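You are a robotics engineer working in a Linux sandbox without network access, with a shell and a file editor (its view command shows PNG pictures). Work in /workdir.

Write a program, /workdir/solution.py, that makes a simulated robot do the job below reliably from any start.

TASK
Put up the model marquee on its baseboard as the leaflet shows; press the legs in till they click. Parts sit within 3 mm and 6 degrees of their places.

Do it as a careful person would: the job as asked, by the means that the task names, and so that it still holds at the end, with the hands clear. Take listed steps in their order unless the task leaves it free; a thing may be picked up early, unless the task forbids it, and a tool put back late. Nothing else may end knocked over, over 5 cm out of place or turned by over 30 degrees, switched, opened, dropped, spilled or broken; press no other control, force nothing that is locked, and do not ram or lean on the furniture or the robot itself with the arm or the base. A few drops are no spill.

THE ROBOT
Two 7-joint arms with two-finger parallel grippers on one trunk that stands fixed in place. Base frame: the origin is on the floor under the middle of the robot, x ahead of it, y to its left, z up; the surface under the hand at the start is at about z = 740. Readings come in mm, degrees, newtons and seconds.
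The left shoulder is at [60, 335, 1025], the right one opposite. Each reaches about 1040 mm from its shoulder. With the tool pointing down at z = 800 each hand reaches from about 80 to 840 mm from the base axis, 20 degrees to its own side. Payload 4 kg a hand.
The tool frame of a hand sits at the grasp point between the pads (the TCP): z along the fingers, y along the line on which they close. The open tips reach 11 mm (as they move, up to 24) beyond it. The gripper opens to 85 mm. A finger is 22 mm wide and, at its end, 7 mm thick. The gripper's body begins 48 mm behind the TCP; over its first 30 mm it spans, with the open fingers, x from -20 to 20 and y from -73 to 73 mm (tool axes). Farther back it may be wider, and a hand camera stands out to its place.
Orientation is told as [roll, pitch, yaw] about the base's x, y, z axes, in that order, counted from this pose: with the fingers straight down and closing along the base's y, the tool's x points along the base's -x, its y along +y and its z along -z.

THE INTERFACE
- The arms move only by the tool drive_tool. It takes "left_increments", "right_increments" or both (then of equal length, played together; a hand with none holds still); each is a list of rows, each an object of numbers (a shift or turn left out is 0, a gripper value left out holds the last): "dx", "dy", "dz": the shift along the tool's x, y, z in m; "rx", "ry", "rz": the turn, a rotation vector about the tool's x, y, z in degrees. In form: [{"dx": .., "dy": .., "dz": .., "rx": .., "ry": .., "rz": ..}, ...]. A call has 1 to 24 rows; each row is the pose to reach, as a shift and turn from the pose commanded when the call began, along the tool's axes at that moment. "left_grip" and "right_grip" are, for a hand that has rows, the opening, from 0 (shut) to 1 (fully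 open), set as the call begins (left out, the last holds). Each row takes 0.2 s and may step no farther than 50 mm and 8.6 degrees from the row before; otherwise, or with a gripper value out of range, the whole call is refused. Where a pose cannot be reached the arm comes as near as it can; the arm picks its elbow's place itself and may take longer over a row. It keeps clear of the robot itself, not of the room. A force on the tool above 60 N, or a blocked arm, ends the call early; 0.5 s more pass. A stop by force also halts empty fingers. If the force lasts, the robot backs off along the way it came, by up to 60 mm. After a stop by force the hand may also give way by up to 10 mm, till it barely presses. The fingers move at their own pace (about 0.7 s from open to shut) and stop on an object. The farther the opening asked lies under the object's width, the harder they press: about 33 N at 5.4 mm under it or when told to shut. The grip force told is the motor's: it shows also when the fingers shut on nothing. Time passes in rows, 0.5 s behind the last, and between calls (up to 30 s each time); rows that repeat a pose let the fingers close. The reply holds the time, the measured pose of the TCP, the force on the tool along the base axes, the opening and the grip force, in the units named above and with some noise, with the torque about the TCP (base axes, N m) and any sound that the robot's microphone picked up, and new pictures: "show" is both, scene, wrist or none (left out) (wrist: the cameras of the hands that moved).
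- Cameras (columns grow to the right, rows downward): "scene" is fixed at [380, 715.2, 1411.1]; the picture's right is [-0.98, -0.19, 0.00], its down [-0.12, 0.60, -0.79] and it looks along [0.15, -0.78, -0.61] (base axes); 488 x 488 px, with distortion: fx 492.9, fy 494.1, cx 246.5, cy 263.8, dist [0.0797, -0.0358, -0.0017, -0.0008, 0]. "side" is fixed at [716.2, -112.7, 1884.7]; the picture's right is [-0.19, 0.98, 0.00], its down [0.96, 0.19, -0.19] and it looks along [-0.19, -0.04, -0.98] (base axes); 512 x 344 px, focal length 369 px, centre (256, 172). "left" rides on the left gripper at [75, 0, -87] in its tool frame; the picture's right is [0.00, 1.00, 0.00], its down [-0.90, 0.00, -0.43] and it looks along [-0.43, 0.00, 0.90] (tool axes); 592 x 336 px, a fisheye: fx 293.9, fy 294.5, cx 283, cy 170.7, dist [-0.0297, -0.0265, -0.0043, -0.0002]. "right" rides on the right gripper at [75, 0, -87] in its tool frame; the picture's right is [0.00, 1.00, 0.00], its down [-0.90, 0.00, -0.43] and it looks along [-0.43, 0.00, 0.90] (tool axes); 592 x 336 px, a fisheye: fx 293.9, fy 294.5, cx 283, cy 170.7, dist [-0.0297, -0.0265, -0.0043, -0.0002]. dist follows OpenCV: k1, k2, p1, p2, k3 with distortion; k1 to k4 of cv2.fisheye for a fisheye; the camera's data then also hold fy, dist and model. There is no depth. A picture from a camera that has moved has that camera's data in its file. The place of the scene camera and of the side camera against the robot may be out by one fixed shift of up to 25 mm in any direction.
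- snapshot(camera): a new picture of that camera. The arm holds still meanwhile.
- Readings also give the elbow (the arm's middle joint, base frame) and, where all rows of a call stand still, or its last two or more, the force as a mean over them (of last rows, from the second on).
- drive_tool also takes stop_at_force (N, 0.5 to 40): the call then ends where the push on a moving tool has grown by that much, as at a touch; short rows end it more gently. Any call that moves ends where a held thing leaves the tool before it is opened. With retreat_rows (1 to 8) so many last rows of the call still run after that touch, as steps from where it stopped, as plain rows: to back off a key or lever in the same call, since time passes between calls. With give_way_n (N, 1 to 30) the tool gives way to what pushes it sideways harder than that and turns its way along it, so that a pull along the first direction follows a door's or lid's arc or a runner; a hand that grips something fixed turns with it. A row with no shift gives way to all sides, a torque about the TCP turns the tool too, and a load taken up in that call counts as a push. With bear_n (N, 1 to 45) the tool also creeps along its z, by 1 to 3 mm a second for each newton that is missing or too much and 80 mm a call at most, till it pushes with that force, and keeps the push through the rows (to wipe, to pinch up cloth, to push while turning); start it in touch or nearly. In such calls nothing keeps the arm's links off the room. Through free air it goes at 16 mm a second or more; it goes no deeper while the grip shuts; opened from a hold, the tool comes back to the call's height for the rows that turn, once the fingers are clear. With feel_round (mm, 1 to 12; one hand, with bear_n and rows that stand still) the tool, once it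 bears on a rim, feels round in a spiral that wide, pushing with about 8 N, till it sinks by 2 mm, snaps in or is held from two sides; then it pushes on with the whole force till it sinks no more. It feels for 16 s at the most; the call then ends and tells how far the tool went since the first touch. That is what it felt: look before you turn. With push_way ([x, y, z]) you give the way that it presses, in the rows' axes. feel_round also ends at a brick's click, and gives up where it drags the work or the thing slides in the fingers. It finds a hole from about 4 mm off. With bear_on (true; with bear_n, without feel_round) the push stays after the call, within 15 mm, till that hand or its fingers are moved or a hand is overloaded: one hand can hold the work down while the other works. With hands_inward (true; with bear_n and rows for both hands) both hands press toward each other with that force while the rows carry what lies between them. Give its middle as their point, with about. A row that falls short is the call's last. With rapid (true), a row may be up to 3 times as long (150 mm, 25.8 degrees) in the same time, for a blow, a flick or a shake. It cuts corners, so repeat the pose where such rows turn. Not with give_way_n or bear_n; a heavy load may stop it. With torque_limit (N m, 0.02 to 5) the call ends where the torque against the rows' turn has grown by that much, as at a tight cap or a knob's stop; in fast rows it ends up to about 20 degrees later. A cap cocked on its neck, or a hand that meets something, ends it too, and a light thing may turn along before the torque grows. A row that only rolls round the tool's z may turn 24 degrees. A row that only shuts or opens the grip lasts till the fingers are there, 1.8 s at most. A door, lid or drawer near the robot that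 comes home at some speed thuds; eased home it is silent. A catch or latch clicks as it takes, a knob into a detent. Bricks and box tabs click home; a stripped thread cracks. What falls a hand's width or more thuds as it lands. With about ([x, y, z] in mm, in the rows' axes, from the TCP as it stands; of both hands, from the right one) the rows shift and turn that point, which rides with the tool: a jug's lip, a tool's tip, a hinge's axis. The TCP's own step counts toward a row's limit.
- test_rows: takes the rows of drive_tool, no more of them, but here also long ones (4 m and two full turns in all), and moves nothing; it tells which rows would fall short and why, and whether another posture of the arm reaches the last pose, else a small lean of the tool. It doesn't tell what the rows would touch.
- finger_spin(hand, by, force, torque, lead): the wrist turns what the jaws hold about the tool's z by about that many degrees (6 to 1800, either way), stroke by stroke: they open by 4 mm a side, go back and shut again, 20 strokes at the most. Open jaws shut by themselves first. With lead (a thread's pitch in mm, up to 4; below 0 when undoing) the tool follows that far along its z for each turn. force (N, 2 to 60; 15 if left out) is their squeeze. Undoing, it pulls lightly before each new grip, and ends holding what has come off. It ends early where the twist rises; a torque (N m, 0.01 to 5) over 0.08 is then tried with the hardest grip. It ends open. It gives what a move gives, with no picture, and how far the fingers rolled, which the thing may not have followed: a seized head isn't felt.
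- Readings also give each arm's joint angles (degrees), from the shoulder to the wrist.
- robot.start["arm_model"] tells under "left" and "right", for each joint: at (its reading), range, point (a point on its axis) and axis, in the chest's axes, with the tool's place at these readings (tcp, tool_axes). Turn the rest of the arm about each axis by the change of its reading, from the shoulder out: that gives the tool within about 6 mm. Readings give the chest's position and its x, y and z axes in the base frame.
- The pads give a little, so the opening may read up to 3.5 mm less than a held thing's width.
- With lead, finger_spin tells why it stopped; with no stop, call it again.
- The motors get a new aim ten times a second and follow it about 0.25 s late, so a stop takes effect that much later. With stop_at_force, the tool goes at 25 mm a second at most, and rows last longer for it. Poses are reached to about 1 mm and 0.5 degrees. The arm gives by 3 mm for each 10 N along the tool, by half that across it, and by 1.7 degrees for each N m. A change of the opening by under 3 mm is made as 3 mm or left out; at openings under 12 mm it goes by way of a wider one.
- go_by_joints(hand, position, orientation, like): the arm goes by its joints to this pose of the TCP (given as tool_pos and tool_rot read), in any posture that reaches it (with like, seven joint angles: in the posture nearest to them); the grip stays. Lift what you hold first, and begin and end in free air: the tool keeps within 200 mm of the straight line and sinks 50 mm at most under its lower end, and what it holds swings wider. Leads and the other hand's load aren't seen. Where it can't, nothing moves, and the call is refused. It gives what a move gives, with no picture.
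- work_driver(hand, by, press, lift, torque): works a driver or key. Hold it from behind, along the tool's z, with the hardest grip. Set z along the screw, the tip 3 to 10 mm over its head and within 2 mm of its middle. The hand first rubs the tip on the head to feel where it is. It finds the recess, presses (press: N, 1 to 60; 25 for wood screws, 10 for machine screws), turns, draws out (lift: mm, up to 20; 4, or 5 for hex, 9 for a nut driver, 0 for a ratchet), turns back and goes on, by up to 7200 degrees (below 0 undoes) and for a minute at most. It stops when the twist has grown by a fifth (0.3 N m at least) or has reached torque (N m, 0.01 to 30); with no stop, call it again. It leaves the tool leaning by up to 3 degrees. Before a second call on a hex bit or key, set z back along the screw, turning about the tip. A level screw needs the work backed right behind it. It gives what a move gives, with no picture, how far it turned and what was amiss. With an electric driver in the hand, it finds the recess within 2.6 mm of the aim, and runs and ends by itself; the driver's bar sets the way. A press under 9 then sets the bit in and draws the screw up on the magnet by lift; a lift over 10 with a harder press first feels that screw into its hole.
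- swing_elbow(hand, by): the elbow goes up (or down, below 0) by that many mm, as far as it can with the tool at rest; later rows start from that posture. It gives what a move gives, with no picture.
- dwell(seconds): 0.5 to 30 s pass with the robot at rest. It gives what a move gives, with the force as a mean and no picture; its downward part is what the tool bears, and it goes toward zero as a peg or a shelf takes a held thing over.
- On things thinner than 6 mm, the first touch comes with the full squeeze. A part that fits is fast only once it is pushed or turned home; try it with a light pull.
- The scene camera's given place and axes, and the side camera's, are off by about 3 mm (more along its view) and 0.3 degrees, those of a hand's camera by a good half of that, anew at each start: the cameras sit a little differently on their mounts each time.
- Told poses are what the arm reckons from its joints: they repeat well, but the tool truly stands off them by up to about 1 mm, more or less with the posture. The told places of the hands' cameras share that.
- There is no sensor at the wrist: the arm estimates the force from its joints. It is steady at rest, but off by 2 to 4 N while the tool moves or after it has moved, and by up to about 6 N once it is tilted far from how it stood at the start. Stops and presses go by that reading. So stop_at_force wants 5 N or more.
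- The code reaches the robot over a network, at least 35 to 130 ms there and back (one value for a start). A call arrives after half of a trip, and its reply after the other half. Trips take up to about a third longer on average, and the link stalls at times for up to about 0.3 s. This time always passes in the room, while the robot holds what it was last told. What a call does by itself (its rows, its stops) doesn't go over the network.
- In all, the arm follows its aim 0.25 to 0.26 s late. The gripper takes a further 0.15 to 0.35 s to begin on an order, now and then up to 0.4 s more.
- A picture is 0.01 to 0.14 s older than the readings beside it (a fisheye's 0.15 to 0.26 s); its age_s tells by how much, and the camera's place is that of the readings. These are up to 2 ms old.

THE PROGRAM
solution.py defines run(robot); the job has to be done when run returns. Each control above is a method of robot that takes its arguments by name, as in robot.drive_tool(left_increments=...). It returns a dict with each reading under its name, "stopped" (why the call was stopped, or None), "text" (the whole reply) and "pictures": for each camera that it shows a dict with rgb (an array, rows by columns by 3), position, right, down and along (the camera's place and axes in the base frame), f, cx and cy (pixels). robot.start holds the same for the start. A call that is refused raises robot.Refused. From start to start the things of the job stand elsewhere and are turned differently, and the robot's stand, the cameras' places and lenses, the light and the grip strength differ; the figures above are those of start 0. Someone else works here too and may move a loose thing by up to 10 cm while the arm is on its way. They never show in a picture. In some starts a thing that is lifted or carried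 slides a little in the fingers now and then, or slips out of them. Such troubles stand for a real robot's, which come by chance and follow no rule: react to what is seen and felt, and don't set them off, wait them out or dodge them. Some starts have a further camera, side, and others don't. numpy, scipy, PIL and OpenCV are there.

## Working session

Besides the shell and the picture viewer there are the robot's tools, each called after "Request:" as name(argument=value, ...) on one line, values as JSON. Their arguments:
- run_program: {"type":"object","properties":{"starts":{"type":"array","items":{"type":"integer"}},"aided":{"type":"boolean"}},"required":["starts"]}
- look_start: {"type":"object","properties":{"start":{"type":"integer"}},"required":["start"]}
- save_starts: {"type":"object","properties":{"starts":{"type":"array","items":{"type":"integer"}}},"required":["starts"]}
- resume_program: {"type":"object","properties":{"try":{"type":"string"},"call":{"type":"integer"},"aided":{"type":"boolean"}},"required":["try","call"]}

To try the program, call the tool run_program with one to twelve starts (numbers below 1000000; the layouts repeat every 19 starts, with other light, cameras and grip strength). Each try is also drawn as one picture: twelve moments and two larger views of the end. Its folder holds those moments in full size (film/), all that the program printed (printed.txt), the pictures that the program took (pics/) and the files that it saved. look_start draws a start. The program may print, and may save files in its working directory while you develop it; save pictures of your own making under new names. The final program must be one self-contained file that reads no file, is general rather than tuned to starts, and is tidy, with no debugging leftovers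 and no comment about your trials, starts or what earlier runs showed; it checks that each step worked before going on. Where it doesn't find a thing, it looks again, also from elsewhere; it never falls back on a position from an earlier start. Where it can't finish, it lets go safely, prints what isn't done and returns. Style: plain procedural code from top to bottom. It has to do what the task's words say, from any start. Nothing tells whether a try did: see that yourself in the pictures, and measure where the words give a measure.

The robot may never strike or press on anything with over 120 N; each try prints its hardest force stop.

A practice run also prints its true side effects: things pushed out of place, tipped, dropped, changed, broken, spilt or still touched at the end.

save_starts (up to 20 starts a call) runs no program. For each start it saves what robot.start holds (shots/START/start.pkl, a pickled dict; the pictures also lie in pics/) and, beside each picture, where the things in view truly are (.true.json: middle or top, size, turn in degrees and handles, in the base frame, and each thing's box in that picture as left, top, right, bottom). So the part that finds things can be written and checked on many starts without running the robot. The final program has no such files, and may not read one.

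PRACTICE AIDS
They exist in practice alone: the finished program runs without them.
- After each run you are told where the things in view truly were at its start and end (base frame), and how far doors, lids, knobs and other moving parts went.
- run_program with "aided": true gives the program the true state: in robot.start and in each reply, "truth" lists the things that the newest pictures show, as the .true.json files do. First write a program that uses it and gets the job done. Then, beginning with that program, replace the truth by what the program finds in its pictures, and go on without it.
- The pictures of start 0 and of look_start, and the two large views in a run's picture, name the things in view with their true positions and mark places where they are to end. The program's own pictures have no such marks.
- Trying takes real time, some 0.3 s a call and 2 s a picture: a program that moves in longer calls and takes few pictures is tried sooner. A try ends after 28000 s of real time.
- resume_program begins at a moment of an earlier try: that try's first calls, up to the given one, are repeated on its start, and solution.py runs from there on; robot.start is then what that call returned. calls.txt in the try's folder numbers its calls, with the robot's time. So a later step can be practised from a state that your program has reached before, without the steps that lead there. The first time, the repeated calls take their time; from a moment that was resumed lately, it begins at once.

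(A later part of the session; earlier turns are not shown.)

```bash
cd /workdir; ls; ls runs | tail -20; wc -l src/* dev/*; cat dev/build.sh dev/dbg.py dev/drop.py
```

```text
dev
pics
runs
shots
solution.py
src
start0
tmp
008_start12
008_start13
008_start16
008_start18
008_start3
008_start4
008_start6
008_start9
009_start11
009_start19
009_start21
009_start27
010_start11
010_start19
010_start21
010_start22
010_start23
010_start24
010_start25
010_start27
   210 src/a_geom.py
    94 src/b_shapes.py
   225 src/c_vision.py
   170 src/d_find.py
   163 src/d_hunt.py
   272 src/e_motion.py
   128 src/f_survey.py
   107 src/g_plan.py
   312 src/h_job.py
    12 dev/arm1.py
    67 dev/base.py
     1 dev/build.sh
    11 dev/c1.py
    31 dev/c2.py
    17 dev/c3.py
    21 dev/cal1.py
    18 dev/cal2.py
    17 dev/cal3.py
    41 dev/cal4.py
    22 dev/cams.pkl
    36 dev/dbg.py
    20 dev/drop.py
    19 dev/f1.py
    26 dev/f2.py
    11 dev/f3.py
     8 dev/g1.py
     9 dev/h1.py
    21 dev/k1.py
     6 dev/k2.py
    17 dev/k3.py
    77 dev/lib.py
    14 dev/list.py
    14 dev/mnt.py
    17 dev/mont.py
     0 dev/mount5.pkl
    35 dev/mounts8.pkl
    31 dev/p1.py
    19 dev/st.py
    24 dev/t_err.py
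    12 dev/t_survey.py
  2355 total
cd /workdir; cat src/*.py dev/dbg.py "$@" > solution.py; python3 -c "import solution"

# ---- dev hooks
import pickle as _pk, sys as _sys, time as _time
np.set_printoptions(precision=2, suppress=True, linewidth=200)
_n = [0, 0]
_call = call
_t0 = _time.time(); _LIMIT = [1800]
def print(*a, **k):
    import builtins
    if str(a[0]).startswith("Trying"): return
    builtins.print(*a, **k)
def call(control, **a):
    if _time.time() - _t0 > _LIMIT[0] or state["dead_ends"] > 1: raise SystemExit("dev guard")
    try:
        r = _call(control, **a)
    except Trouble as e:
        r = state["readings"]
        open("log.txt", "a").write(f"{_n[1]} TROUBLE {control} {e} t={r.get('t')} {r.get('left_tool_pos')} {r.get('right_tool_pos')} {r['stopped']}\n")
        raise
    _n[1] += 1
    if control == "snapshot":
        _n[0] += 1
        if "palettes" in state and not state.get("_saved"):
            state["_saved"] = True; _pk.dump(state["palettes"].astype(np.float32), open("palettes.pk", "wb"))
        f = _sys._getframe(2); tag = f.f_code.co_name + "-" + f.f_back.f_code.co_name
        world = [dict(kind=b.kind, pose=b.pose, seat=b.seat, on=b.on and b.on.kind) for b in state.get("things", [])]
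        load = state["load"][a["camera"]]
        _pk.dump({"pic": r["pictures"][a["camera"]], "last": {k: v for k, v in state["readings"].items() if k not in ("pictures", "truth")},
                  "truth": r.get("truth"), "world": world, "load": load and (load[0].kind, load[1]), "mount": state["mount"], "table": table_z(), "outline": state["table"].shape and state["table"].shape["corners"][0][::2, :2], "lost": [[(b.kind, b.pose) for b in B] for B in state["lost"]]}, open(f"s{_n[1]:04d}_{a['camera']}_{tag.replace('<','').replace('>','')}.pkl", "wb"))
    else:
        h = a.get("hand") or ("left" if "left_increments" in a else "right")
        extra = [l for l in r["text"].split("\n") if not l.startswith(("t:", "left_", "right_", "chest", "left joints", "right joints"))]
        open("log.txt", "a").write(f"{_n[1]} t={r.get('t')} {_sys._getframe(2).f_code.co_name}<{_sys._getframe(3).f_code.co_name} {h[0]} n={len(a.get(h + '_increments', []))} {r.get(h + '_tool_pos')} {r.get(h + '_tool_rot')} F={r.get(h + '_wrist_force')} w={r.get(h + '_gripper_width')} J={np.round(r.get(h + '_joint angles', [])).astype(int)} {extra or ''}\n")
    return r
def dbg(*a):
    print(f"[{_n[1]}]", *a, *([round(_time.time() - _t0)] if a[0] == "=====" else []), file=open("dbg.txt", "a"))

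# ---- dev: let go of parts on the way, to exercise the recovery
_follow = follow; _drops = {}
def follow(hand, waypoints, stride=42, opening=None):
    if "rng" not in _drops:
        _drops["rng"] = r = np.random.default_rng(int(_time.time() * 1000))
        _drops["seats"] = {int(r.choice(g)) for g in DROP_GROUPS}
    if state["load"][hand] and _sys._getframe(2).f_code.co_name == "insert" and open_seats()[0] in _drops["seats"]:
        _drops["seats"].remove(open_seats()[0])
        corners = [state["aim"][hand]] + list(waypoints)
        poses = [pose for pair in zip(corners, corners[1:]) for pose in line_between(*pair, stride)]
        k = int(_drops["rng"].integers(0, len(poses))); poses += poses[-1:] * 2
        for part in in_calls(poses[:k]) if k else []: drive(hand, part)
        w = opening_of(hand); load = state["load"][hand]; state["load"][hand] = None
        drive(hand, poses[k:k + 2], w + 14); set_fingers(hand, 0)
        state["load"][hand] = load; lose([unload(hand)])
        raise Trouble(f"DEV DROP {load[0].kind} at {k}/{len(poses) - 2}")
    return _follow(hand, waypoints, stride, opening)
DROP_GROUPS = [range(0, 6), range(6, 9), range(9, 12), range(12, 15), range(15, 17)]
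_LIMIT[0] = 2400
```

```bash
cd /workdir; cat src/h_job.py
```

```text
# ---------------------------------------------------------------- handling the parts

ENTRY = {"leg": 16, "truss": 12, "rail": 22, "finial": 12, "bay": 35}  # how far above its seat a part can first touch


def locate(thing, view):
    """Measures where a thing is, along with its rack or what it carries. What is gone is booked as lost."""
    bodies = with_riders(thing.on or thing)
    before = bodies[0].pose
    share = place_on_table(bodies, [view])
    dbg("locate", bodies[0].kind, round(share, 2), round(presence(bodies, [view]), 2), round(presence([thing], [view]), 2), step_between(before, bodies[0].pose))
    if share < (0.1 if bodies[0].kind in ROUND else 0.25) or is_gone(bodies[0], [view]):
        move(bodies, before @ inverse(bodies[0].pose))
        lose(bodies)
    elif is_gone(thing, [view]):
        lose([thing])
    if thing not in state["things"]:
        raise Trouble(f"the {thing.kind} is not where it was")


def grip(hand, part, grasp):
    """Closes the fingers on a part, and gives its pose in the tool frame."""
    goal = part.pose @ grasp.pose
    above = backed(goal, max(60, table_z() + 150 - goal[2, 3]))
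    take_turn(hand)
    travel(hand, above if strain(hand, above) < 0.9 else backed(goal, 60), grasp.opening)
    locate(part, look(hand))
    if gap_between(goal, part.pose @ grasp.pose)[0] > 2:
        follow(hand, [backed(part.pose @ grasp.pose, 60)])
    if lower(hand, part.pose @ grasp.pose) > 3:
        state["mishaps"].append(goal)
        give_up_on(hand, part, f"the fingers met something on their way to the {part.kind}")
    before = part.pose
    share = fit([part], [look(hand)], (1, 1, 0.1, 0.1, 0.1, 1), (4, 3, 2, 2))
    dbg("close", round(share, 2), step_between(before @ grasp.pose, part.pose @ grasp.pose))
    if max(gap_between(tool_pose(hand), part.pose @ grasp.pose)) > 1.5:
        lower(hand, part.pose @ grasp.pose)
    error = step_between(tool_pose(hand), part.pose @ grasp.pose)
    set_fingers(hand, 0)
    dbg("width", opening_of(hand))
    if not -3.5 < opening_of(hand) - grasp.width < 2:
        set_fingers(hand, grasp.opening)
        state["mishaps"].append(goal)
        give_up_on(hand, part, f"the fingers did not get the {part.kind}")
    return step_pose(error * (1, 0, 1, 0, 1, 0)) @ inverse(grasp.pose)


def withdraw(hand, distance=55):
    follow(hand, [backed(state["aim"][hand], distance)], stride=11)


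def give_up_on(hand, part, reason):
    withdraw(hand)
    lose([part])
    raise Trouble(reason)


def pick(hand, part, grasp):
    state["load"][hand] = part, grip(hand, part, grasp)
    state["things"].remove(part)
    part.on = None
    withdraw(hand, 40)


def check_load(hand, view):
    """Notes the new pose of a held part that has slid in the fingers."""
    part, held = state["load"][hand]
    tool, load = view["tool"], view["screens"][1]
    plain = fit([load], [view], [0.5] * 6, (3, 2, 2))
    pads = tool @ shift(0, 0, 12)
    pads[:3, 2] = (backed(tool, 1) - tool)[:3, 3]
    pads[:3, 0] = np.cross(pads[:3, 1], pads[:3, 2])
    load.pose = tool @ held
    line_up([load], [view], steps_within(2, 0, 16, 0, 8, 0) - (0, 0, 11, 0, 0, 0), pads)
    slid = fit([load], [view], (1, 0.5, 1, 0.5, 1, 0.5), (3, 2, 2), pads)
    slide = step_between(pads, load.pose @ inverse(tool @ held) @ pads) * (1, 0, 1, 0, 1, 0)
    dbg("load", round(plain, 2), round(slid, 2), slide[::2], opening_of(hand))
    if slid > 1.25 * plain + 0.08:
        state["load"][hand] = part, inverse(tool) @ pads @ step_pose(slide) @ inverse(pads) @ tool @ held


def tool_for(hand, pose):
    """The tool's pose that gives the held part a pose."""
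    return pose @ inverse(state["load"][hand][1])


def release(hand, opening):
    unload(hand)
    set_fingers(hand, opening)
    withdraw(hand)


def set_down(hand, pose, opening):
    """Leaves the held part in a resting pose. It is looked for before it is used again."""
    part = state["load"][hand][0]
    travel(hand, raised(tool_for(hand, pose), 30))
    check_load(hand, look(hand))
    lower(hand, tool_for(hand, pose), stride=3)
    release(hand, opening)
    lose([part])


def put_aside(hand):
    """Frees a hand by leaving what it holds on a clear part of the table."""
    part, held = state["load"][hand]
    part.pose = tool_pose(hand) @ held
    grasp = Grasp(inverse(held), opening_of(hand), round(opening_of(hand) + 15), "moving", 0)
    take_turn(hand)
    for poses, height in itertools.product(resting_poses(part), (0, 5, 11)):
        ends = easiest(hand, part.kind, [raised(pose, height) for pose in poses], grasp, ceilings_for(hand, part))
        if ends:
            return set_down(hand, ends[0][1], grasp.opening)
    raise Trouble(f"there is no place to leave the {part.kind}")


def insert(hand, board, place):
    """Lowers the held part into a place on the board, anew and a little aside where it does not go in."""
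    kind = state["load"][hand][0].kind
    travel(hand, raised(tool_for(hand, board.pose @ place), ENTRY[kind] + 25))
    for nudge in (0, 0, 2, -2, 4, -4):
        view = look(hand)
        locate(board, view)
        check_load(hand, view)
        goal = tool_for(hand, board.pose @ place)
        goal = shift(*nudge * np.cross(goal[:3, 1], UP)) @ goal
        follow(hand, [raised(goal, ENTRY[kind] + 4)], stride=10)
        for force in (7, 12):
            short = lower(hand, raised(goal, -2), 2, force)
            dbg("short", round(short, 1), reading(hand, "wrist_force"), str(state["readings"]["stopped"])[:17])
            if short < 6:
                return goal
        check_load(hand, look(hand))
        if gap_between(tool_pose(hand), tool_for(hand, board.pose @ place))[0] < 4:
            return tool_pose(hand)
        follow(hand, [raised(goal, ENTRY[kind] + 25)], stride=8)
    raise Trouble(f"the {kind} does not go into its place")


def press(hand, goal, force):
    """Presses the leg in the fingers down till it clicks, and eases off. Gives whether it is home."""
    push = 0
    for depth in (18, 25, 32, 40):
        if not state["clicked"] and tool_pose(hand)[2, 3] > goal[2, 3] - 7 and push < force - 6:
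            lower(hand, raised(goal, -depth), 2, force - max(push, 0))
            push = reading(hand, "wrist_force")[2]
            dbg("pressed", depth, round(tool_pose(hand)[2, 3] - goal[2, 3], 1), reading(hand, "wrist_force"), state["clicked"])
    drive(hand, line_between(state["aim"][hand], raised(goal, tool_pose(hand)[2, 3] - goal[2, 3]), 8))
    return state["clicked"] or push > 32


# ---------------------------------------------------------------- the job

SEATS = ([("leg", shift(x, y, 18)) for y in EAVE_YS[::-1] for x in FRAME_XS]
         + [("truss", upright(x, 0, 113.7, 90)) for x in FRAME_XS[::-1]]
         + [("rail", shift(0, y, z)) for y, z in ((75, 135.7), (-75, 135.7), (0, 175.7))]
         + [("finial", shift(x, 0, 185.7)) for x in FRAME_XS]
         + [("bay", shift(x, 0, 125.3)) for x in (-57.5, 57.5)])


def misfit(part, target):
    """How far the part's worst corner is from where a pose has it."""
    corners = np.vstack(part.shape["corners"])
    return min(np.linalg.norm(carry_points(part.pose - target @ like, corners), axis=1).max()
               for like in like_turns(part.kind))


def note_seats(board):
    """Books the parts that are seen in their seats. A leg counts only once it has been pressed home."""
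    for seat, (kind, place) in enumerate(SEATS):
        for part in things_of(kind):
            if part.seat is None and misfit(part, board.pose @ place) < 4:
                if kind != "leg" or seat in state["pressed"]:
                    part.pose, part.on, part.seat = board.pose @ place, board, seat


def open_seats():
    return sorted(set(range(len(SEATS))) - {thing.seat for thing in state["things"]})


def check_seated(part, views):
    """Measures a part that should be in its seat, and books it as lost if it does not show there."""
    target = part.pose
    share = fit([part], views, [1] * 6)
    dbg("seated" + str(len(views)), part.kind, round(share, 2), round(presence([part], views), 2), round(misfit(part, target), 1))
    if share < (0.1 if part.kind in ROUND else 0.25) or is_gone(part, views) or misfit(part, target) > 4:
        lose([part])
    part.pose = target


def inspect(board, kinds):
    """Checks the built parts of some kinds from several sides."""
    parts = [part for part in with_riders(board) if part.kind in kinds]
    views = examine(board.pose[:3, 3] + 120 * UP)
    place_on_table(with_riders(board), views)
    for part in parts:
        check_seated(part, views)


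def build_in(hand, board, seat, place, opening):
    """Puts the held part into its seat, lets go and looks at it."""
    part = state["load"][hand][0]
    state["clicked"] = False
    state["pressed"].discard(seat)
    goal = insert(hand, board, place)
    if part.kind == "leg" and tilt_of(goal) > 145:
        press(hand, goal, 30)
    if state["clicked"]:
        state["pressed"].add(seat)
    release(hand, opening)
    part.pose, part.on = board.pose @ place, board
    if part.kind != "leg":
        check_seated(part, [look(hand)])


def plan_for(parts, targets, *uses):
    return plan_move(parts, targets, [grasp for grasp in grasps_of(parts[0].kind) if grasp.use in uses])


def press_home(leg, seat):
    """Presses a leg that stands in its socket, with the fingers round its pin and on its shoulder."""
    plan = plan_for([leg], [leg.pose], "pressing")
    if not plan:
        raise Trouble("no hand can press the leg")
    hand, _, grasp, leg.pose, _ = plan
    grip(hand, leg, grasp)
    state["clicked"] = False
    if press(hand, state["aim"][hand], 40):
        state["pressed"].add(seat)
    set_fingers(hand, grasp.opening)
    withdraw(hand)


def advance(board, seat):
    """Takes one step towards filling a seat: builds a part in, or leaves it where a better grasp is possible."""
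    kind, place = SEATS[seat]
    target, loose = board.pose @ place, [part for part in things_of(kind) if part.seat is None]
    for part in loose:
        if kind == "leg" and misfit(part, target) < 9:
            return press_home(part, seat)
    in_the_way = [part for part in loose if lies_over(part, board, 5)]
    for parts in filter(None, (in_the_way, loose)):
        direct = plan_for(parts, [target], "building")
        detours = (plan_for([part], poses, "building", "moving") for part in parts for poses in resting_poses(part))
        plan = direct or next(filter(None, detours), None)
        if plan:
            hand, part, grasp, part.pose, end = plan
            dbg("=====", seat, kind, hand, "direct" if direct else "detour", round(180 - tilt_of(grasp.pose)), grasp.pose[:3, 3], grasp.opening, round(grasp.cost, 1))
            pick(hand, part, grasp)
            if direct:
                return build_in(hand, board, seat, inverse(board.pose) @ end, grasp.opening)
            return set_down(hand, end, grasp.opening)
    state["dead_ends"] += bool(loose)
    lose([min(loose, key=lambda _: CHANCE.random(), default=Thing(kind, SHAPES[kind], target))])
    raise Trouble(f"no {kind} is found within reach")


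def build():
    """Fills the seats in the leaflet's order, and puts right what goes wrong on the way."""
    board, = things_of("board")
    tries = collections.Counter()
    while open_seats() and tries[open_seats()[0]] < 12 and state["dead_ends"] < 3:
        tries[open_seats()[0]] += 1
        try:
            if state["lost"]:
                search()
            if board not in state["things"]:
                return
            for hand in HANDS:
                if state["load"][hand]:
                    put_aside(hand)
            note_seats(board)
            for seat in open_seats()[:1] if not state["lost"] else []:
                advance(board, seat)
                note_seats(board)
                kind = SEATS[seat][0]
                if kind != "leg" and all(SEATS[other][0] != kind for other in open_seats()):
                    inspect(board, (kind, "finial"))
        except Trouble as trouble:
            dbg("TROUBLE", trouble)
            print(f"Trying again, as {trouble}.")


def clear_hands():
    """Puts down what the hands still hold, and moves them away from the work."""
    for hand in HANDS:
        try:
            if state["load"][hand]:
                put_aside(hand)
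        except Trouble:
            if state["load"][hand]:
                lower(hand, raised(state["aim"][hand], table_z() - tool_pose(hand)[2, 3]))
                release(hand, opening_of(hand) + 10)
        park(hand)


def run(robot):
    shoulders = {hand: np.add(robot.start["arm_model"][hand]["point"][1], robot.start["chest position"])
                 for hand in HANDS}
    state.update(robot=robot, readings=robot.start, shoulder=shoulders, table=Thing("table", {}, shift(0, 0, TABLE_Z)),
                 things=[], lost=[], mishaps=[], pressed=set(), clicked=False, aim={}, mount={},
                 load=dict.fromkeys(HANDS), dead_ends=0)
    for steps in ((take_stock, build), (clear_hands,)):
        try:
            for step in steps:
                step()
        except Trouble as trouble:
            print(f"Stopping, as {trouble}.")
    missing = collections.Counter(SEATS[seat][0] for seat in open_seats())
    if missing:
        print("Not done. Parts not in place: " + ", ".join(f"{kind} x {count}" for kind, count in missing.items()))
    else:
        print("The marquee is up.")
```

```bash
cd /workdir; cat src/a_geom.py src/b_shapes.py src/c_vision.py
```

```text
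"""Puts up the model marquee: legs, trusses, rails, finials and roof bays, in the leaflet's order.

Lengths are in mm and angles in degrees. A pose is a 4 x 4 matrix in the base frame.
"""
import collections
import contextlib
import dataclasses
import functools
import itertools

import cv2
import numpy as np
from scipy.ndimage import gaussian_filter, map_coordinates
from scipy.spatial import ConvexHull
from scipy.spatial.transform import Rotation

HANDS = ("left", "right")
SIDE = {"left": 1, "right": -1}
OTHER = {"left": "right", "right": "left"}
UP = np.array([0.0, 0.0, 1.0])
FINGERS_DOWN = np.diag([-1.0, 1.0, -1.0, 1.0])
TABLE_Z = 740.0
FULL_OPENING = 85.0
CLEARANCE = 22.0
UPPER_ARM, FOREARM, WRIST_TO_TCP = 420.8, 314.4, 309.5
ELBOW_OUT = np.radians(25)
CHANCE = np.random.default_rng(0)

state = {}


@dataclasses.dataclass(eq=False)
class Thing:
    """Something in the room. It may ride on a rack or the board, and fill a seat of the marquee."""
    kind: str
    shape: dict
    pose: np.ndarray
    on: object = None
    seat: object = None


@dataclasses.dataclass(eq=False)
class Grasp:
    """The tool's pose on a part, the part's width between the pads, and the opening to come and go with."""
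    pose: np.ndarray
    width: float
    opening: int
    use: str
    cost: float


class Trouble(Exception):
    """A step did not work."""


# ---------------------------------------------------------------- poses

def shift(x=0.0, y=0.0, z=0.0):
    pose = np.eye(4)
    pose[:3, 3] = x, y, z
    return pose


def turn(axes, angles):
    pose = np.eye(4)
    pose[:3, :3] = Rotation.from_euler(axes, angles, degrees=True).as_matrix()
    return pose


def upright(x, y, z, yaw=0.0):
    return shift(x, y, z) @ turn("z", yaw)


def raised(pose, height):
    return shift(0, 0, height) @ pose


def inverse(pose):
    return np.linalg.inv(pose)


def carry_points(pose, points):
    return np.asarray(points, float) @ pose[:3, :3].T + pose[:3, 3]


def unit(vectors):
    return vectors / np.maximum(np.linalg.norm(vectors, axis=-1, keepdims=True), 1e-9)


def yaw_of(pose):
    return np.degrees(np.arctan2(pose[1, 0], pose[0, 0]))


def tilt_of(pose):
    return np.degrees(np.arccos(np.clip(pose[2, 2], -1, 1)))


def step_pose(step):
    """The pose of a step: a shift and a rotation vector."""
    pose = shift(*step[:3])
    pose[:3, :3] = Rotation.from_rotvec(step[3:], degrees=True).as_matrix()
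    return pose


def step_between(start, end):
    """The step from one pose to another, along the axes of the first."""
    change = inverse(start) @ end
    return np.r_[change[:3, 3], Rotation.from_matrix(change[:3, :3]).as_rotvec(degrees=True)]


def gap_between(start, end):
    step = step_between(start, end)
    return np.linalg.norm(step[:3]), np.linalg.norm(step[3:])


# ---------------------------------------------------------------- shapes

def segment(start, end, first, second):
    """Edge samples: rows of a point, its tangent and the normals of the two faces that meet."""
    start, end = np.asarray(start, float), np.asarray(end, float)
    count = int(np.clip(np.linalg.norm(end - start) / 2.5, 2, 50))
    points = start + np.outer((np.arange(count) + 0.5) / count, end - start)
    return np.c_[points, np.tile(np.r_[unit(end - start), first, second], (count, 1))]


def round_of(count):
    angles = (np.arange(count) + 0.5) * 2 * np.pi / count
    return np.c_[np.cos(angles), np.sin(angles), np.zeros(count)]


def circle(centre, radius, face, wall):
    out = round_of(int(12 + 2 * radius))
    faces = np.tile(face * UP, (len(out), 1))
    return np.c_[centre + radius * out, np.cross(UP, out), faces, out if wall else faces]


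def planes_of(corners):
    return np.unique(ConvexHull(corners).equations.round(5), axis=0)


def solid(corners):
    corners = np.array(corners, float)
    planes = planes_of(corners)
    touching = np.abs(corners @ planes[:, :3].T + planes[:, 3]) < 0.01
    edges = []
    for a, b in itertools.combinations(range(len(planes)), 2):
        ends = corners[touching[:, a] & touching[:, b]]
        if len(ends) == 2:
            edges.append(segment(*ends, planes[a, :3], planes[b, :3]))
    return {"hulls": [planes], "corners": [corners], "edges": edges}


def box(xs, ys, zs):
    return solid(list(itertools.product(xs, ys, zs)))


def rod(x, y, radius, low, high, rims=(-1, 1)):
    corners = np.vstack([[x, y, z] + radius * round_of(12) for z in (low, high)])
    edges = [circle([x, y, high if face > 0 else low], radius, face, True) for face in rims]
    return {"hulls": [planes_of(corners)], "corners": [corners], "edges": edges,
            "rods": [(x, y, radius, low, high)]}


def ball(x, y, z, radius):
    corners = np.vstack([[x, y, z + radius * np.sin(a)] + radius * np.cos(a) * round_of(8)
                         for a in np.radians([-80, -40, 0, 40, 80])])
    return {"hulls": [planes_of(corners)], "corners": [corners], "balls": [(x, y, z, radius)]}


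def hole(x, y, z, radius, face=1):
    return {"edges": [circle([x, y, z], radius, face, False)]}


def grid_of(xs, ys, zs):
    return np.stack(np.meshgrid(xs, ys, zs, indexing="ij"), axis=-1).reshape(-1, 3).astype(float)


def skin_of(corners, planes):
    points = grid_of(*(np.arange(low + 0.1, high, 7) for low, high in zip(corners.min(0), corners.max(0))))
    return points[inside([planes], points) & ~inside([planes], points, -7)]


def core_of(shape):
    """Points spread at random through a shape, a little under its skin."""
    points = CHANCE.uniform(shape["skin"].min(axis=0), shape["skin"].max(axis=0), (20000, 3))
    return points[inside(shape["hulls"], points, -0.8)][:600]


def inside(hulls, points, margin=0.0):
    return np.any([(points @ h[:, :3].T + h[:, 3]).max(axis=1) < margin for h in hulls], axis=0)


def shape_of(pieces):
    """Joins pieces into one shape, without the edges where two of them lie flush."""
    shape = {key: [item for piece in pieces for item in piece.get(key, [])]
             for key in ("hulls", "corners", "edges", "rods", "balls")}
    edges = np.vstack(shape["edges"])
    points, first, second = edges[:, :3], edges[:, 6:9], edges[:, 9:]
    flush = inside(shape["hulls"], points + 0.3 * first - 0.1 * second)
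    flush |= inside(shape["hulls"], points + 0.3 * second - 0.1 * first)
    flush &= ~inside(shape["hulls"], points + 0.1 * first + 0.1 * second)
    shape["edges"] = edges[~flush]
    shape["skin"] = np.vstack([points, *shape["corners"], *map(skin_of, shape["corners"], shape["hulls"])])
    shape["core"] = core_of(shape)
    shape["middle"] = (shape["skin"].min(axis=0) + shape["skin"].max(axis=0)) / 2
    shape["bounds"] = [(c.mean(axis=0), np.linalg.norm(c - c.mean(axis=0), axis=1).max())
                       for c in shape["corners"]]
    return shape


def pin(x, y, radius, low, high):
    return [rod(x, y, radius, low, high - radius, rims=(-1,)), ball(x, y, high - 0.8 * radius, 0.8 * radius)]


def slab(half_width, section):
    """A solid that reaches as far to both sides along x, with a convex section in y and z."""
    return solid([(x, y, z) for x in (-half_width, half_width) for y, z in section])


@functools.lru_cache(maxsize=None)
def gripper_shape(opening):
    """The hand in its tool frame, a little larger than it is."""
    half = opening / 2
    tip = np.sqrt(57.15 ** 2 - (half - 5) ** 2) - 32.5
    pieces = [box((-32, 32), (-40, 40), (-100, -63)), rod(0, 0, 47, -310, -85),
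              box((-60, -30), (-18, 18), (-145, -90)), box((30, 90), (-50, 50), (-200, -150)),
              box((40, 102), (-20, 20), (-125, -90))]
    for side in (-1, 1):
        pad = [(half - 0.3, tip), (half + 8.5, tip), (half + 8.5, tip - 40), (half - 0.3, tip - 40)]
        back = [(half + 2, tip - 10), (half + 15, tip - 16), (half + 17, tip - 48), (half + 2, tip - 48)]
        inner = [(half + 1, tip - 46), (half + 16, tip - 46), (22, -80), (5, -74)]
        outer = [(half + 12, tip - 45), (half + 33, tip - 45), (max(69, half + 33), -68), (69, -95), (20, -85)]
        for width, section in ((11, pad), (10, back), (20, inner), (14.5, outer)):
            pieces.append(slab(width, [(side * y, z) for y, z in section]))
    return shape_of(pieces)


def pads_shape():
    """The edges of the wide open pads, in the tool frame."""
    edges = []
    for side in (-1, 1):
        y, face = side * 43.3, np.array([0, -side, 0])
        edges += [segment((-11.5, y, -24), (-11.5, y, 8), face, face), segment((11.5, y, -24), (11.5, y, 2), face, face),
                  segment((-8, y, 11.5), (7, y, 11.5), face, face)]
    return {"edges": np.vstack(edges), "hulls": [], "bounds": [], "rods": [], "balls": [], "middle": np.zeros(3)}


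def board_shape():
    lawn = [(-143, -98, LAWN_Z), (143, -98, LAWN_Z), (143, 98, LAWN_Z), (-143, 98, LAWN_Z)]
    pieces = [box((-149.3, 149.3), (-104.3, 104.3), (0, LAWN_Z)),
              {"edges": [segment(lawn[k - 1], lawn[k], UP, UP) for k in range(4)]}]
    for x, y in itertools.product(FRAME_XS, EAVE_YS):
        pieces += [rod(x, y, 9.75, LAWN_Z, 34), hole(x, y, 33.9, 5.2)]
    return shape_of(pieces)


def truss_shape():
    pieces = [box((-5.8, 5.8), (-6, 6), (21, 62)), box((-70, 70), (-6, 6), (15, 22))] + pin(0, 0, 2.25, 62, 84)
    for side in (-1, 1):
        rafter = [(67.8, 24.2), (5.5, 58.2), (1.6, 51), (63.9, 17)]
        pieces += [solid([(side * x, y, z) for x, z in rafter for y in (-6, 6)]), rod(side * 75, 0, 7.2, 0, 22)]
        pieces += pin(side * 75, 0, 2.25, 22, 34)
    return shape_of(pieces)


def rail_shape():
    holes = [hole(x, 0, 5 + 5 * face, 2.9, face) for x in FRAME_XS for face in (-1, 1)]
    return shape_of([box((-127, 127), (-6.5, 6.5), (0, 10))] + holes)


def bay_shape():
    pieces = [box((-23.5, 23.5), (-7, 7), (63, 80)), box((-48.2, 48.2), (-7.7, 7.7), (61, 63.5))]
    for side in (-1, 1):
        slope = unit(np.array([0, side * 42.5, 79.7]))
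        stripes = [segment((x, side * 7.7, 63.5), (x, side * 87.4, 21), slope, slope)
                   for x in 13.75 * np.arange(-2.5, 3)]
        pieces += [slab(48.2, [(side * 7.7, 63.5), (side * 87.4, 21), (side * 87.4, 18.5), (side * 7.7, 61)]),
                   box((-48.2, 48.2), (side * 85, side * 87.4), (3, 21)), {"edges": stripes}]
    return shape_of(pieces)


def table_shape(corners):
    return shape_of([solid([(x, y, z) for x, y in corners for z in (-5, 0)])])


FRAME_XS = (-115, 0, 115)
EAVE_YS = (-75, 75)
LAWN_Z = 18.6
ROUND = ("leg", "finial")
SHAPES = {
    "board": board_shape(),
    "leg": shape_of([rod(0, 0, 5, 0, 96)] + pin(0, 0, 2.95, 96, 108)),
    "truss": truss_shape(),
    "rail": rail_shape(),
    "finial": shape_of([rod(0, 0, 6.7, 0, 13.5), rod(0, 0, 3, 13.5, 17, rims=()), ball(0, 0, 22.7, 7.5)]),
    "bay": bay_shape(),
    "leg rack": shape_of([box((-75, 75), (-47, 47), (0, 29.5))]),
    "truss rack": shape_of([box((-90, 90), (-75, 75), (0, 10))]),
    "rail rack": shape_of([box((-85, 85), (-50, 50), (0, 4))]
                          + [box((x - 5, x + 5), (-48, 48), (4, 15)) for x in (-70, 70)]),
    "leaflet": shape_of([slab(210, [(0, 0), (0, 6), (148, 263), (190, 0)])]),
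}


# ---------------------------------------------------------------- pictures

CLOTH_RGB = np.array([88, 140, 128])


def told_camera(picture):
    camera = shift(*picture["position"])
    camera[:3, :3] = Rotation.from_matrix(np.c_[picture["right"], picture["down"], picture["along"]]).as_matrix()
    return camera


def balanced(rgb):
    """A picture from 0 to about 1, with its light balanced on the table's cloth."""
    hsv = cv2.cvtColor(rgb / 255, cv2.COLOR_RGB2HSV)
    cloth = (np.abs(hsv[..., 0] - 178) < 38) & (hsv[..., 1] > 0.2) & (hsv[..., 2] > 0.2)
    gains = CLOTH_RGB / np.median(rgb[cloth], axis=0) if cloth.sum() > 500 else np.ones(3)
    return rgb * np.float32(gains / 255)


def view_of(picture, hand, tool, screens):
    """A hand camera's picture with all that is needed to measure in it."""
    rgb = cv2.GaussianBlur(np.asarray(picture["rgb"], np.float32), (0, 0), 0.6)
    grey = rgb.mean(axis=2, keepdims=True)
    vivid = 0.6 * grey + 1.5 * (rgb - grey)
    level = cv2.GaussianBlur(grey, (0, 0), 4)[..., None] + 30
    slopes = [cv2.Scharr(vivid, -1, *way, scale=1 / 32) / level for way in ((1, 0), (0, 1))]
    return {"hand": hand, "tool": tool, "screens": screens, "rgb": balanced(rgb), "slopes": slopes,
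            "dist": np.asarray(picture["dist"], float), "focal": np.array([picture["f"], picture["fy"]]),
            "centre": np.array([picture["cx"], picture["cy"]])}


def camera_of(view):
    return view["tool"] @ state["mount"][view["hand"]]


def project(view, points):
    camera = camera_of(view)
    local = (np.asarray(points, float) - camera[:3, 3]) @ camera[:3, :3]
    across = np.maximum(np.hypot(local[..., 0], local[..., 1]), 1e-9)
    angles = np.minimum(np.arctan2(across, local[..., 2]), 1.3)
    radii = angles * np.polyval(np.r_[view["dist"][::-1], 1], angles ** 2)
    return view["centre"] + view["focal"] * local[..., :2] * (radii / across)[..., None]


def in_picture(view, pixels, margin=4):
    rows, columns = view["rgb"].shape[:2]
    framed = np.all((pixels > margin) & (pixels < [columns - 1 - margin, rows - 1 - margin]), axis=-1)
    return framed & (np.linalg.norm((pixels - view["centre"]) / view["focal"], axis=-1) < 0.92)


def sample(image, pixels):
    """The image's values at a table of pixels."""
    return cv2.remap(image, pixels.astype(np.float32), None, cv2.INTER_LINEAR)


def first_hits(eye, ways, bodies):
    """How far rays from an eye go till they meet one of some bodies, and which one that is."""
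    lengths, met = np.full(len(ways), 1e4), np.full(len(ways), -1)
    for number, body in enumerate(bodies):
        start, local = carry_points(inverse(body.pose), eye), ways @ body.pose[:3, :3]
        for planes, (middle, radius) in zip(body.shape["hulls"], body.shape["bounds"]):
            offset = middle - start
            near = np.flatnonzero((local @ offset) ** 2 > offset @ offset - radius ** 2)
            if len(near):
                rates = local[near] @ planes[:, :3].T + 1e-9
                meets = -(planes[:, :3] @ start + planes[:, 3] + 0.15) / rates
                enter = np.where(rates < 0, meets, 0).max(axis=1)
                leave = np.where(rates > 0, meets, 1e4).min(axis=1)
                hit = (0 < enter) & (enter < np.minimum(leave, lengths[near]))
                lengths[near[hit]], met[near[hit]] = enter[hit], number
    return lengths, met


def outline(shape, eye):
    """Points and tangents of the edges and contours that face an eye, in the shape's frame."""
    edges = shape["edges"]
    sight = unit(eye - edges[:, :3])
    facing = np.maximum((sight * edges[:, 6:9]).sum(axis=1), (sight * edges[:, 9:]).sum(axis=1))
    found = [edges[facing > 0.12, :6]]
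    for x, y, radius, low, high in shape["rods"]:
        away = np.array([eye[0] - x, eye[1] - y, 0])
        distance = np.linalg.norm(away)
        count = int((high - low) * distance / np.hypot(distance, eye[2] - high) / 1.2)
        if distance > 1.5 * radius and count:
            lean = radius / distance
            heights = low + (np.arange(count) + 0.5) / count * (high - low)
            for side in (-1, 1):
                out = lean * unit(away) + side * np.sqrt(1 - lean ** 2) * np.cross(UP, unit(away))
                points = [x, y, 0] + radius * out + np.outer(heights, UP)
                found.append(np.c_[points, np.tile(UP, (count, 1))])
    for *middle, radius in shape["balls"]:
        way = unit(eye - middle)
        first = unit(np.cross(way, [0.6, 0.8, 0]))
        out = round_of(int(12 + 3 * radius)) @ [first, np.cross(way, first), way]
        found.append(np.c_[middle + radius * out, np.cross(way, out)])
    return np.vstack(found)


def seen_edges(view, bodies):
    """The bodies' edge points that a view shows, with their pixels and their normals there."""
    eye = camera_of(view)[:3, 3]
    outlines = [(body.pose, outline(body.shape, carry_points(inverse(body.pose), eye))) for body in bodies]
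    points = np.vstack([carry_points(pose, edges[:, :3]) for pose, edges in outlines])
    tangents = np.vstack([edges[:, 3:] @ pose[:3, :3].T for pose, edges in outlines])
    keep = in_picture(view, project(view, points))
    sight = points[keep] - eye
    lengths, _ = first_hits(eye, unit(sight), {*bodies, *view["screens"], *state["things"]})
    keep[keep] = lengths > np.linalg.norm(sight, axis=1)
    points, tangents = points[keep], tangents[keep]
    pixels = project(view, points)
    along = unit(project(view, points + 0.1 * tangents) - pixels)
    return points, pixels, np.c_[-along[:, 1], along[:, 0]]


def edge_offsets(view, pixels, normals, reach):
    """How far along each normal the picture's likeliest edge lies, and how clear it is."""
    steps = np.arange(-reach - 1, reach + 1.1, 0.5)
    spots = pixels[:, None] + steps[:, None] * normals[:, None]
    du, dv = (sample(slope, spots) for slope in view["slopes"])
    nu, nv = normals[:, 0, None, None], normals[:, 1, None, None]
    across = np.linalg.norm(du * nu + dv * nv, axis=2)
    along = np.linalg.norm(dv * nu - du * nv, axis=2)[:, 2:-2]
    across = (across[:, :-2] + 2 * across[:, 1:-1] + across[:, 2:]) / 4
    before, here, after = across[:, :-2], across[:, 1:-1], across[:, 2:]
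    clear = here ** 2 / (here ** 2 + 0.05 ** 2) * ((here >= before) & (here > after) & (here > 1.5 * along))
    best = np.argmax(clear * here ** 0.3 * np.exp(-(steps[2:-2] / reach) ** 2), axis=1)
    pick = np.arange(len(pixels)), best
    bend = np.minimum(before[pick] - 2 * here[pick] + after[pick], -1e-9)
    return steps[2:-2][best] + np.clip(0.25 * (before[pick] - after[pick]) / bend, -0.5, 0.5), clear[pick]


def levers(pose, points, pulls):
    """How a step of a pose moves edge points along their normals in the picture."""
    arms, pulls = carry_points(inverse(pose), points), pulls @ pose[:3, :3]
    return np.c_[pulls, np.radians(np.cross(arms, pulls))]


def edge_terms(view, bodies, reach):
    """The bodies' edge points, their pixels per mm, their offsets from the picture and their weights."""
    points, pixels, normals = seen_edges(view, bodies)
    if not len(points):
        return points, points, np.zeros(0), np.zeros(0)
    offsets, clear = edge_offsets(view, pixels, normals, reach)
    pulls = np.stack([((project(view, points + 0.1 * way) - pixels) * normals).sum(axis=1) / 0.1
                      for way in np.eye(3)], axis=1)
    return points, pulls, offsets, clear / (1 + (offsets / (0.45 * reach)) ** 2) ** 2


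def middle_of(body):
    return carry_points(body.pose, body.shape["middle"])


def move(bodies, change):
    for body in bodies:
        body.pose = change @ body.pose


def fit(bodies, views, spread, reaches=(4, 3, 2, 1.5, 1.5), about=None):
    """Moves bodies as one onto the pictures' edges, and gives the share of their edges that these bear
    out. The spread tells how freely they shift and turn about a pose, else about the first's middle."""
    start = now = shift(*middle_of(bodies[0])) if about is None else about
    stiffness = 1 / np.maximum(spread, 1e-3) ** 2
    for reach in reaches:
        terms = [edge_terms(view, bodies, reach) for view in views]
        points, pulls, offsets, weights = (np.concatenate(column) for column in zip(*terms))
        rows = levers(now, points, pulls)
        weighted = rows.T * weights / (0.5 * reach) ** 2
        pull = weighted @ offsets + stiffness * step_between(now, start)
        before, now = now, now @ step_pose(np.linalg.solve(weighted @ rows + np.diag(stiffness), pull))
        move(bodies, now @ inverse(before))
    return weights.sum() / (len(weights) + 5)


def steps_within(*limits, stride=1.0):
    """All steps on a grid, up to a limit for each of the three shifts and the three turns."""
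    return np.array(list(itertools.product(*(np.arange(-(limit // stride), limit // stride + 1) * stride
                                             for limit in limits))))


def line_up(bodies, views, steps, about=None):
    """Moves bodies by that one of some steps which lays their edges best along the pictures' edges."""
    about = shift(*middle_of(bodies[0])) if about is None else about
    turns, scores = Rotation.from_rotvec(steps[:, 3:], degrees=True).as_matrix(), np.zeros(len(steps))
    for view in views:
        points, _, normals = seen_edges(view, bodies)
        points, normals = points[::len(points) // 250 + 1], normals[::len(points) // 250 + 1]
        if len(points):
            du, dv = view["slopes"]
            uu, vv, uv = (du * du).sum(axis=2), (dv * dv).sum(axis=2), (du * dv).sum(axis=2)
            field = cv2.GaussianBlur(np.dstack([uu - vv, 2 * uv]) / (uu + vv + 0.07 ** 2)[..., None], (0, 0), 1)
            moved = carry_points(inverse(about), points) @ turns.transpose(0, 2, 1) + steps[:, None, :3]
            wanted = np.c_[normals[:, 0] ** 2 - normals[:, 1] ** 2, 2 * normals[:, 0] * normals[:, 1]]
            scores += (sample(field, project(view, carry_points(about, moved))) * wanted).sum(axis=(1, 2))
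    if scores.max() > 0:
        move(bodies, about @ step_pose(steps[scores.argmax()]) @ inverse(about))


def calibrate_on_pads(hand, views):
    """Shifts a hand's camera so that the open pads show where they are."""
    pads = Thing("pads", pads_shape(), np.eye(4))
    views = [dict(view, tool=np.eye(4), screens=[]) for view in views if view["hand"] == hand]
    line_up([pads], views, steps_within(7, 7, 7, 0, 0, 0))
    fit([pads], views, (3, 3, 3, 0, 0, 0), (4, 3, 2, 2))
    state["mount"][hand] = inverse(pads.pose) @ state["mount"][hand]


def calibrate_on_board(board, views):
    """Turns each camera about its pads so that the board shows in one place from all sides."""
    stiffness, pull = np.diag(np.r_[[0.3] * 6, 10, 10, 5, 0.01, 0.01, 5] ** -2), np.zeros(12)
    guess = board.pose
    for view in views:
        line_up([board], [view], steps_within(9, 9, 0, 0, 0, 2))
        share = fit([board], [view], (3, 3, 3, 0.3, 0.3, 1))
        points, pulls, _, weights = edge_terms(view, [board], 1.5)
        offsets = ((points - carry_points(guess @ inverse(board.pose), points)) * pulls).sum(axis=1)
        turns = [-levers(view["tool"], points, pulls)[:, 3:] * (hand == view["hand"]) for hand in HANDS]
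        rows = np.hstack(turns + [levers(guess, points, pulls)])
        weighted = rows.T * weights * (share > 0.3) / 20
        stiffness, pull, board.pose = stiffness + weighted @ rows, pull + weighted @ offsets, guess
    answer = np.linalg.solve(stiffness, pull)
    board.pose = guess @ step_pose(answer[6:])
    for hand, angles in zip(HANDS, answer.reshape(4, 3)):
        state["mount"][hand] = step_pose(np.r_[0, 0, 0, angles]) @ state["mount"][hand]
```

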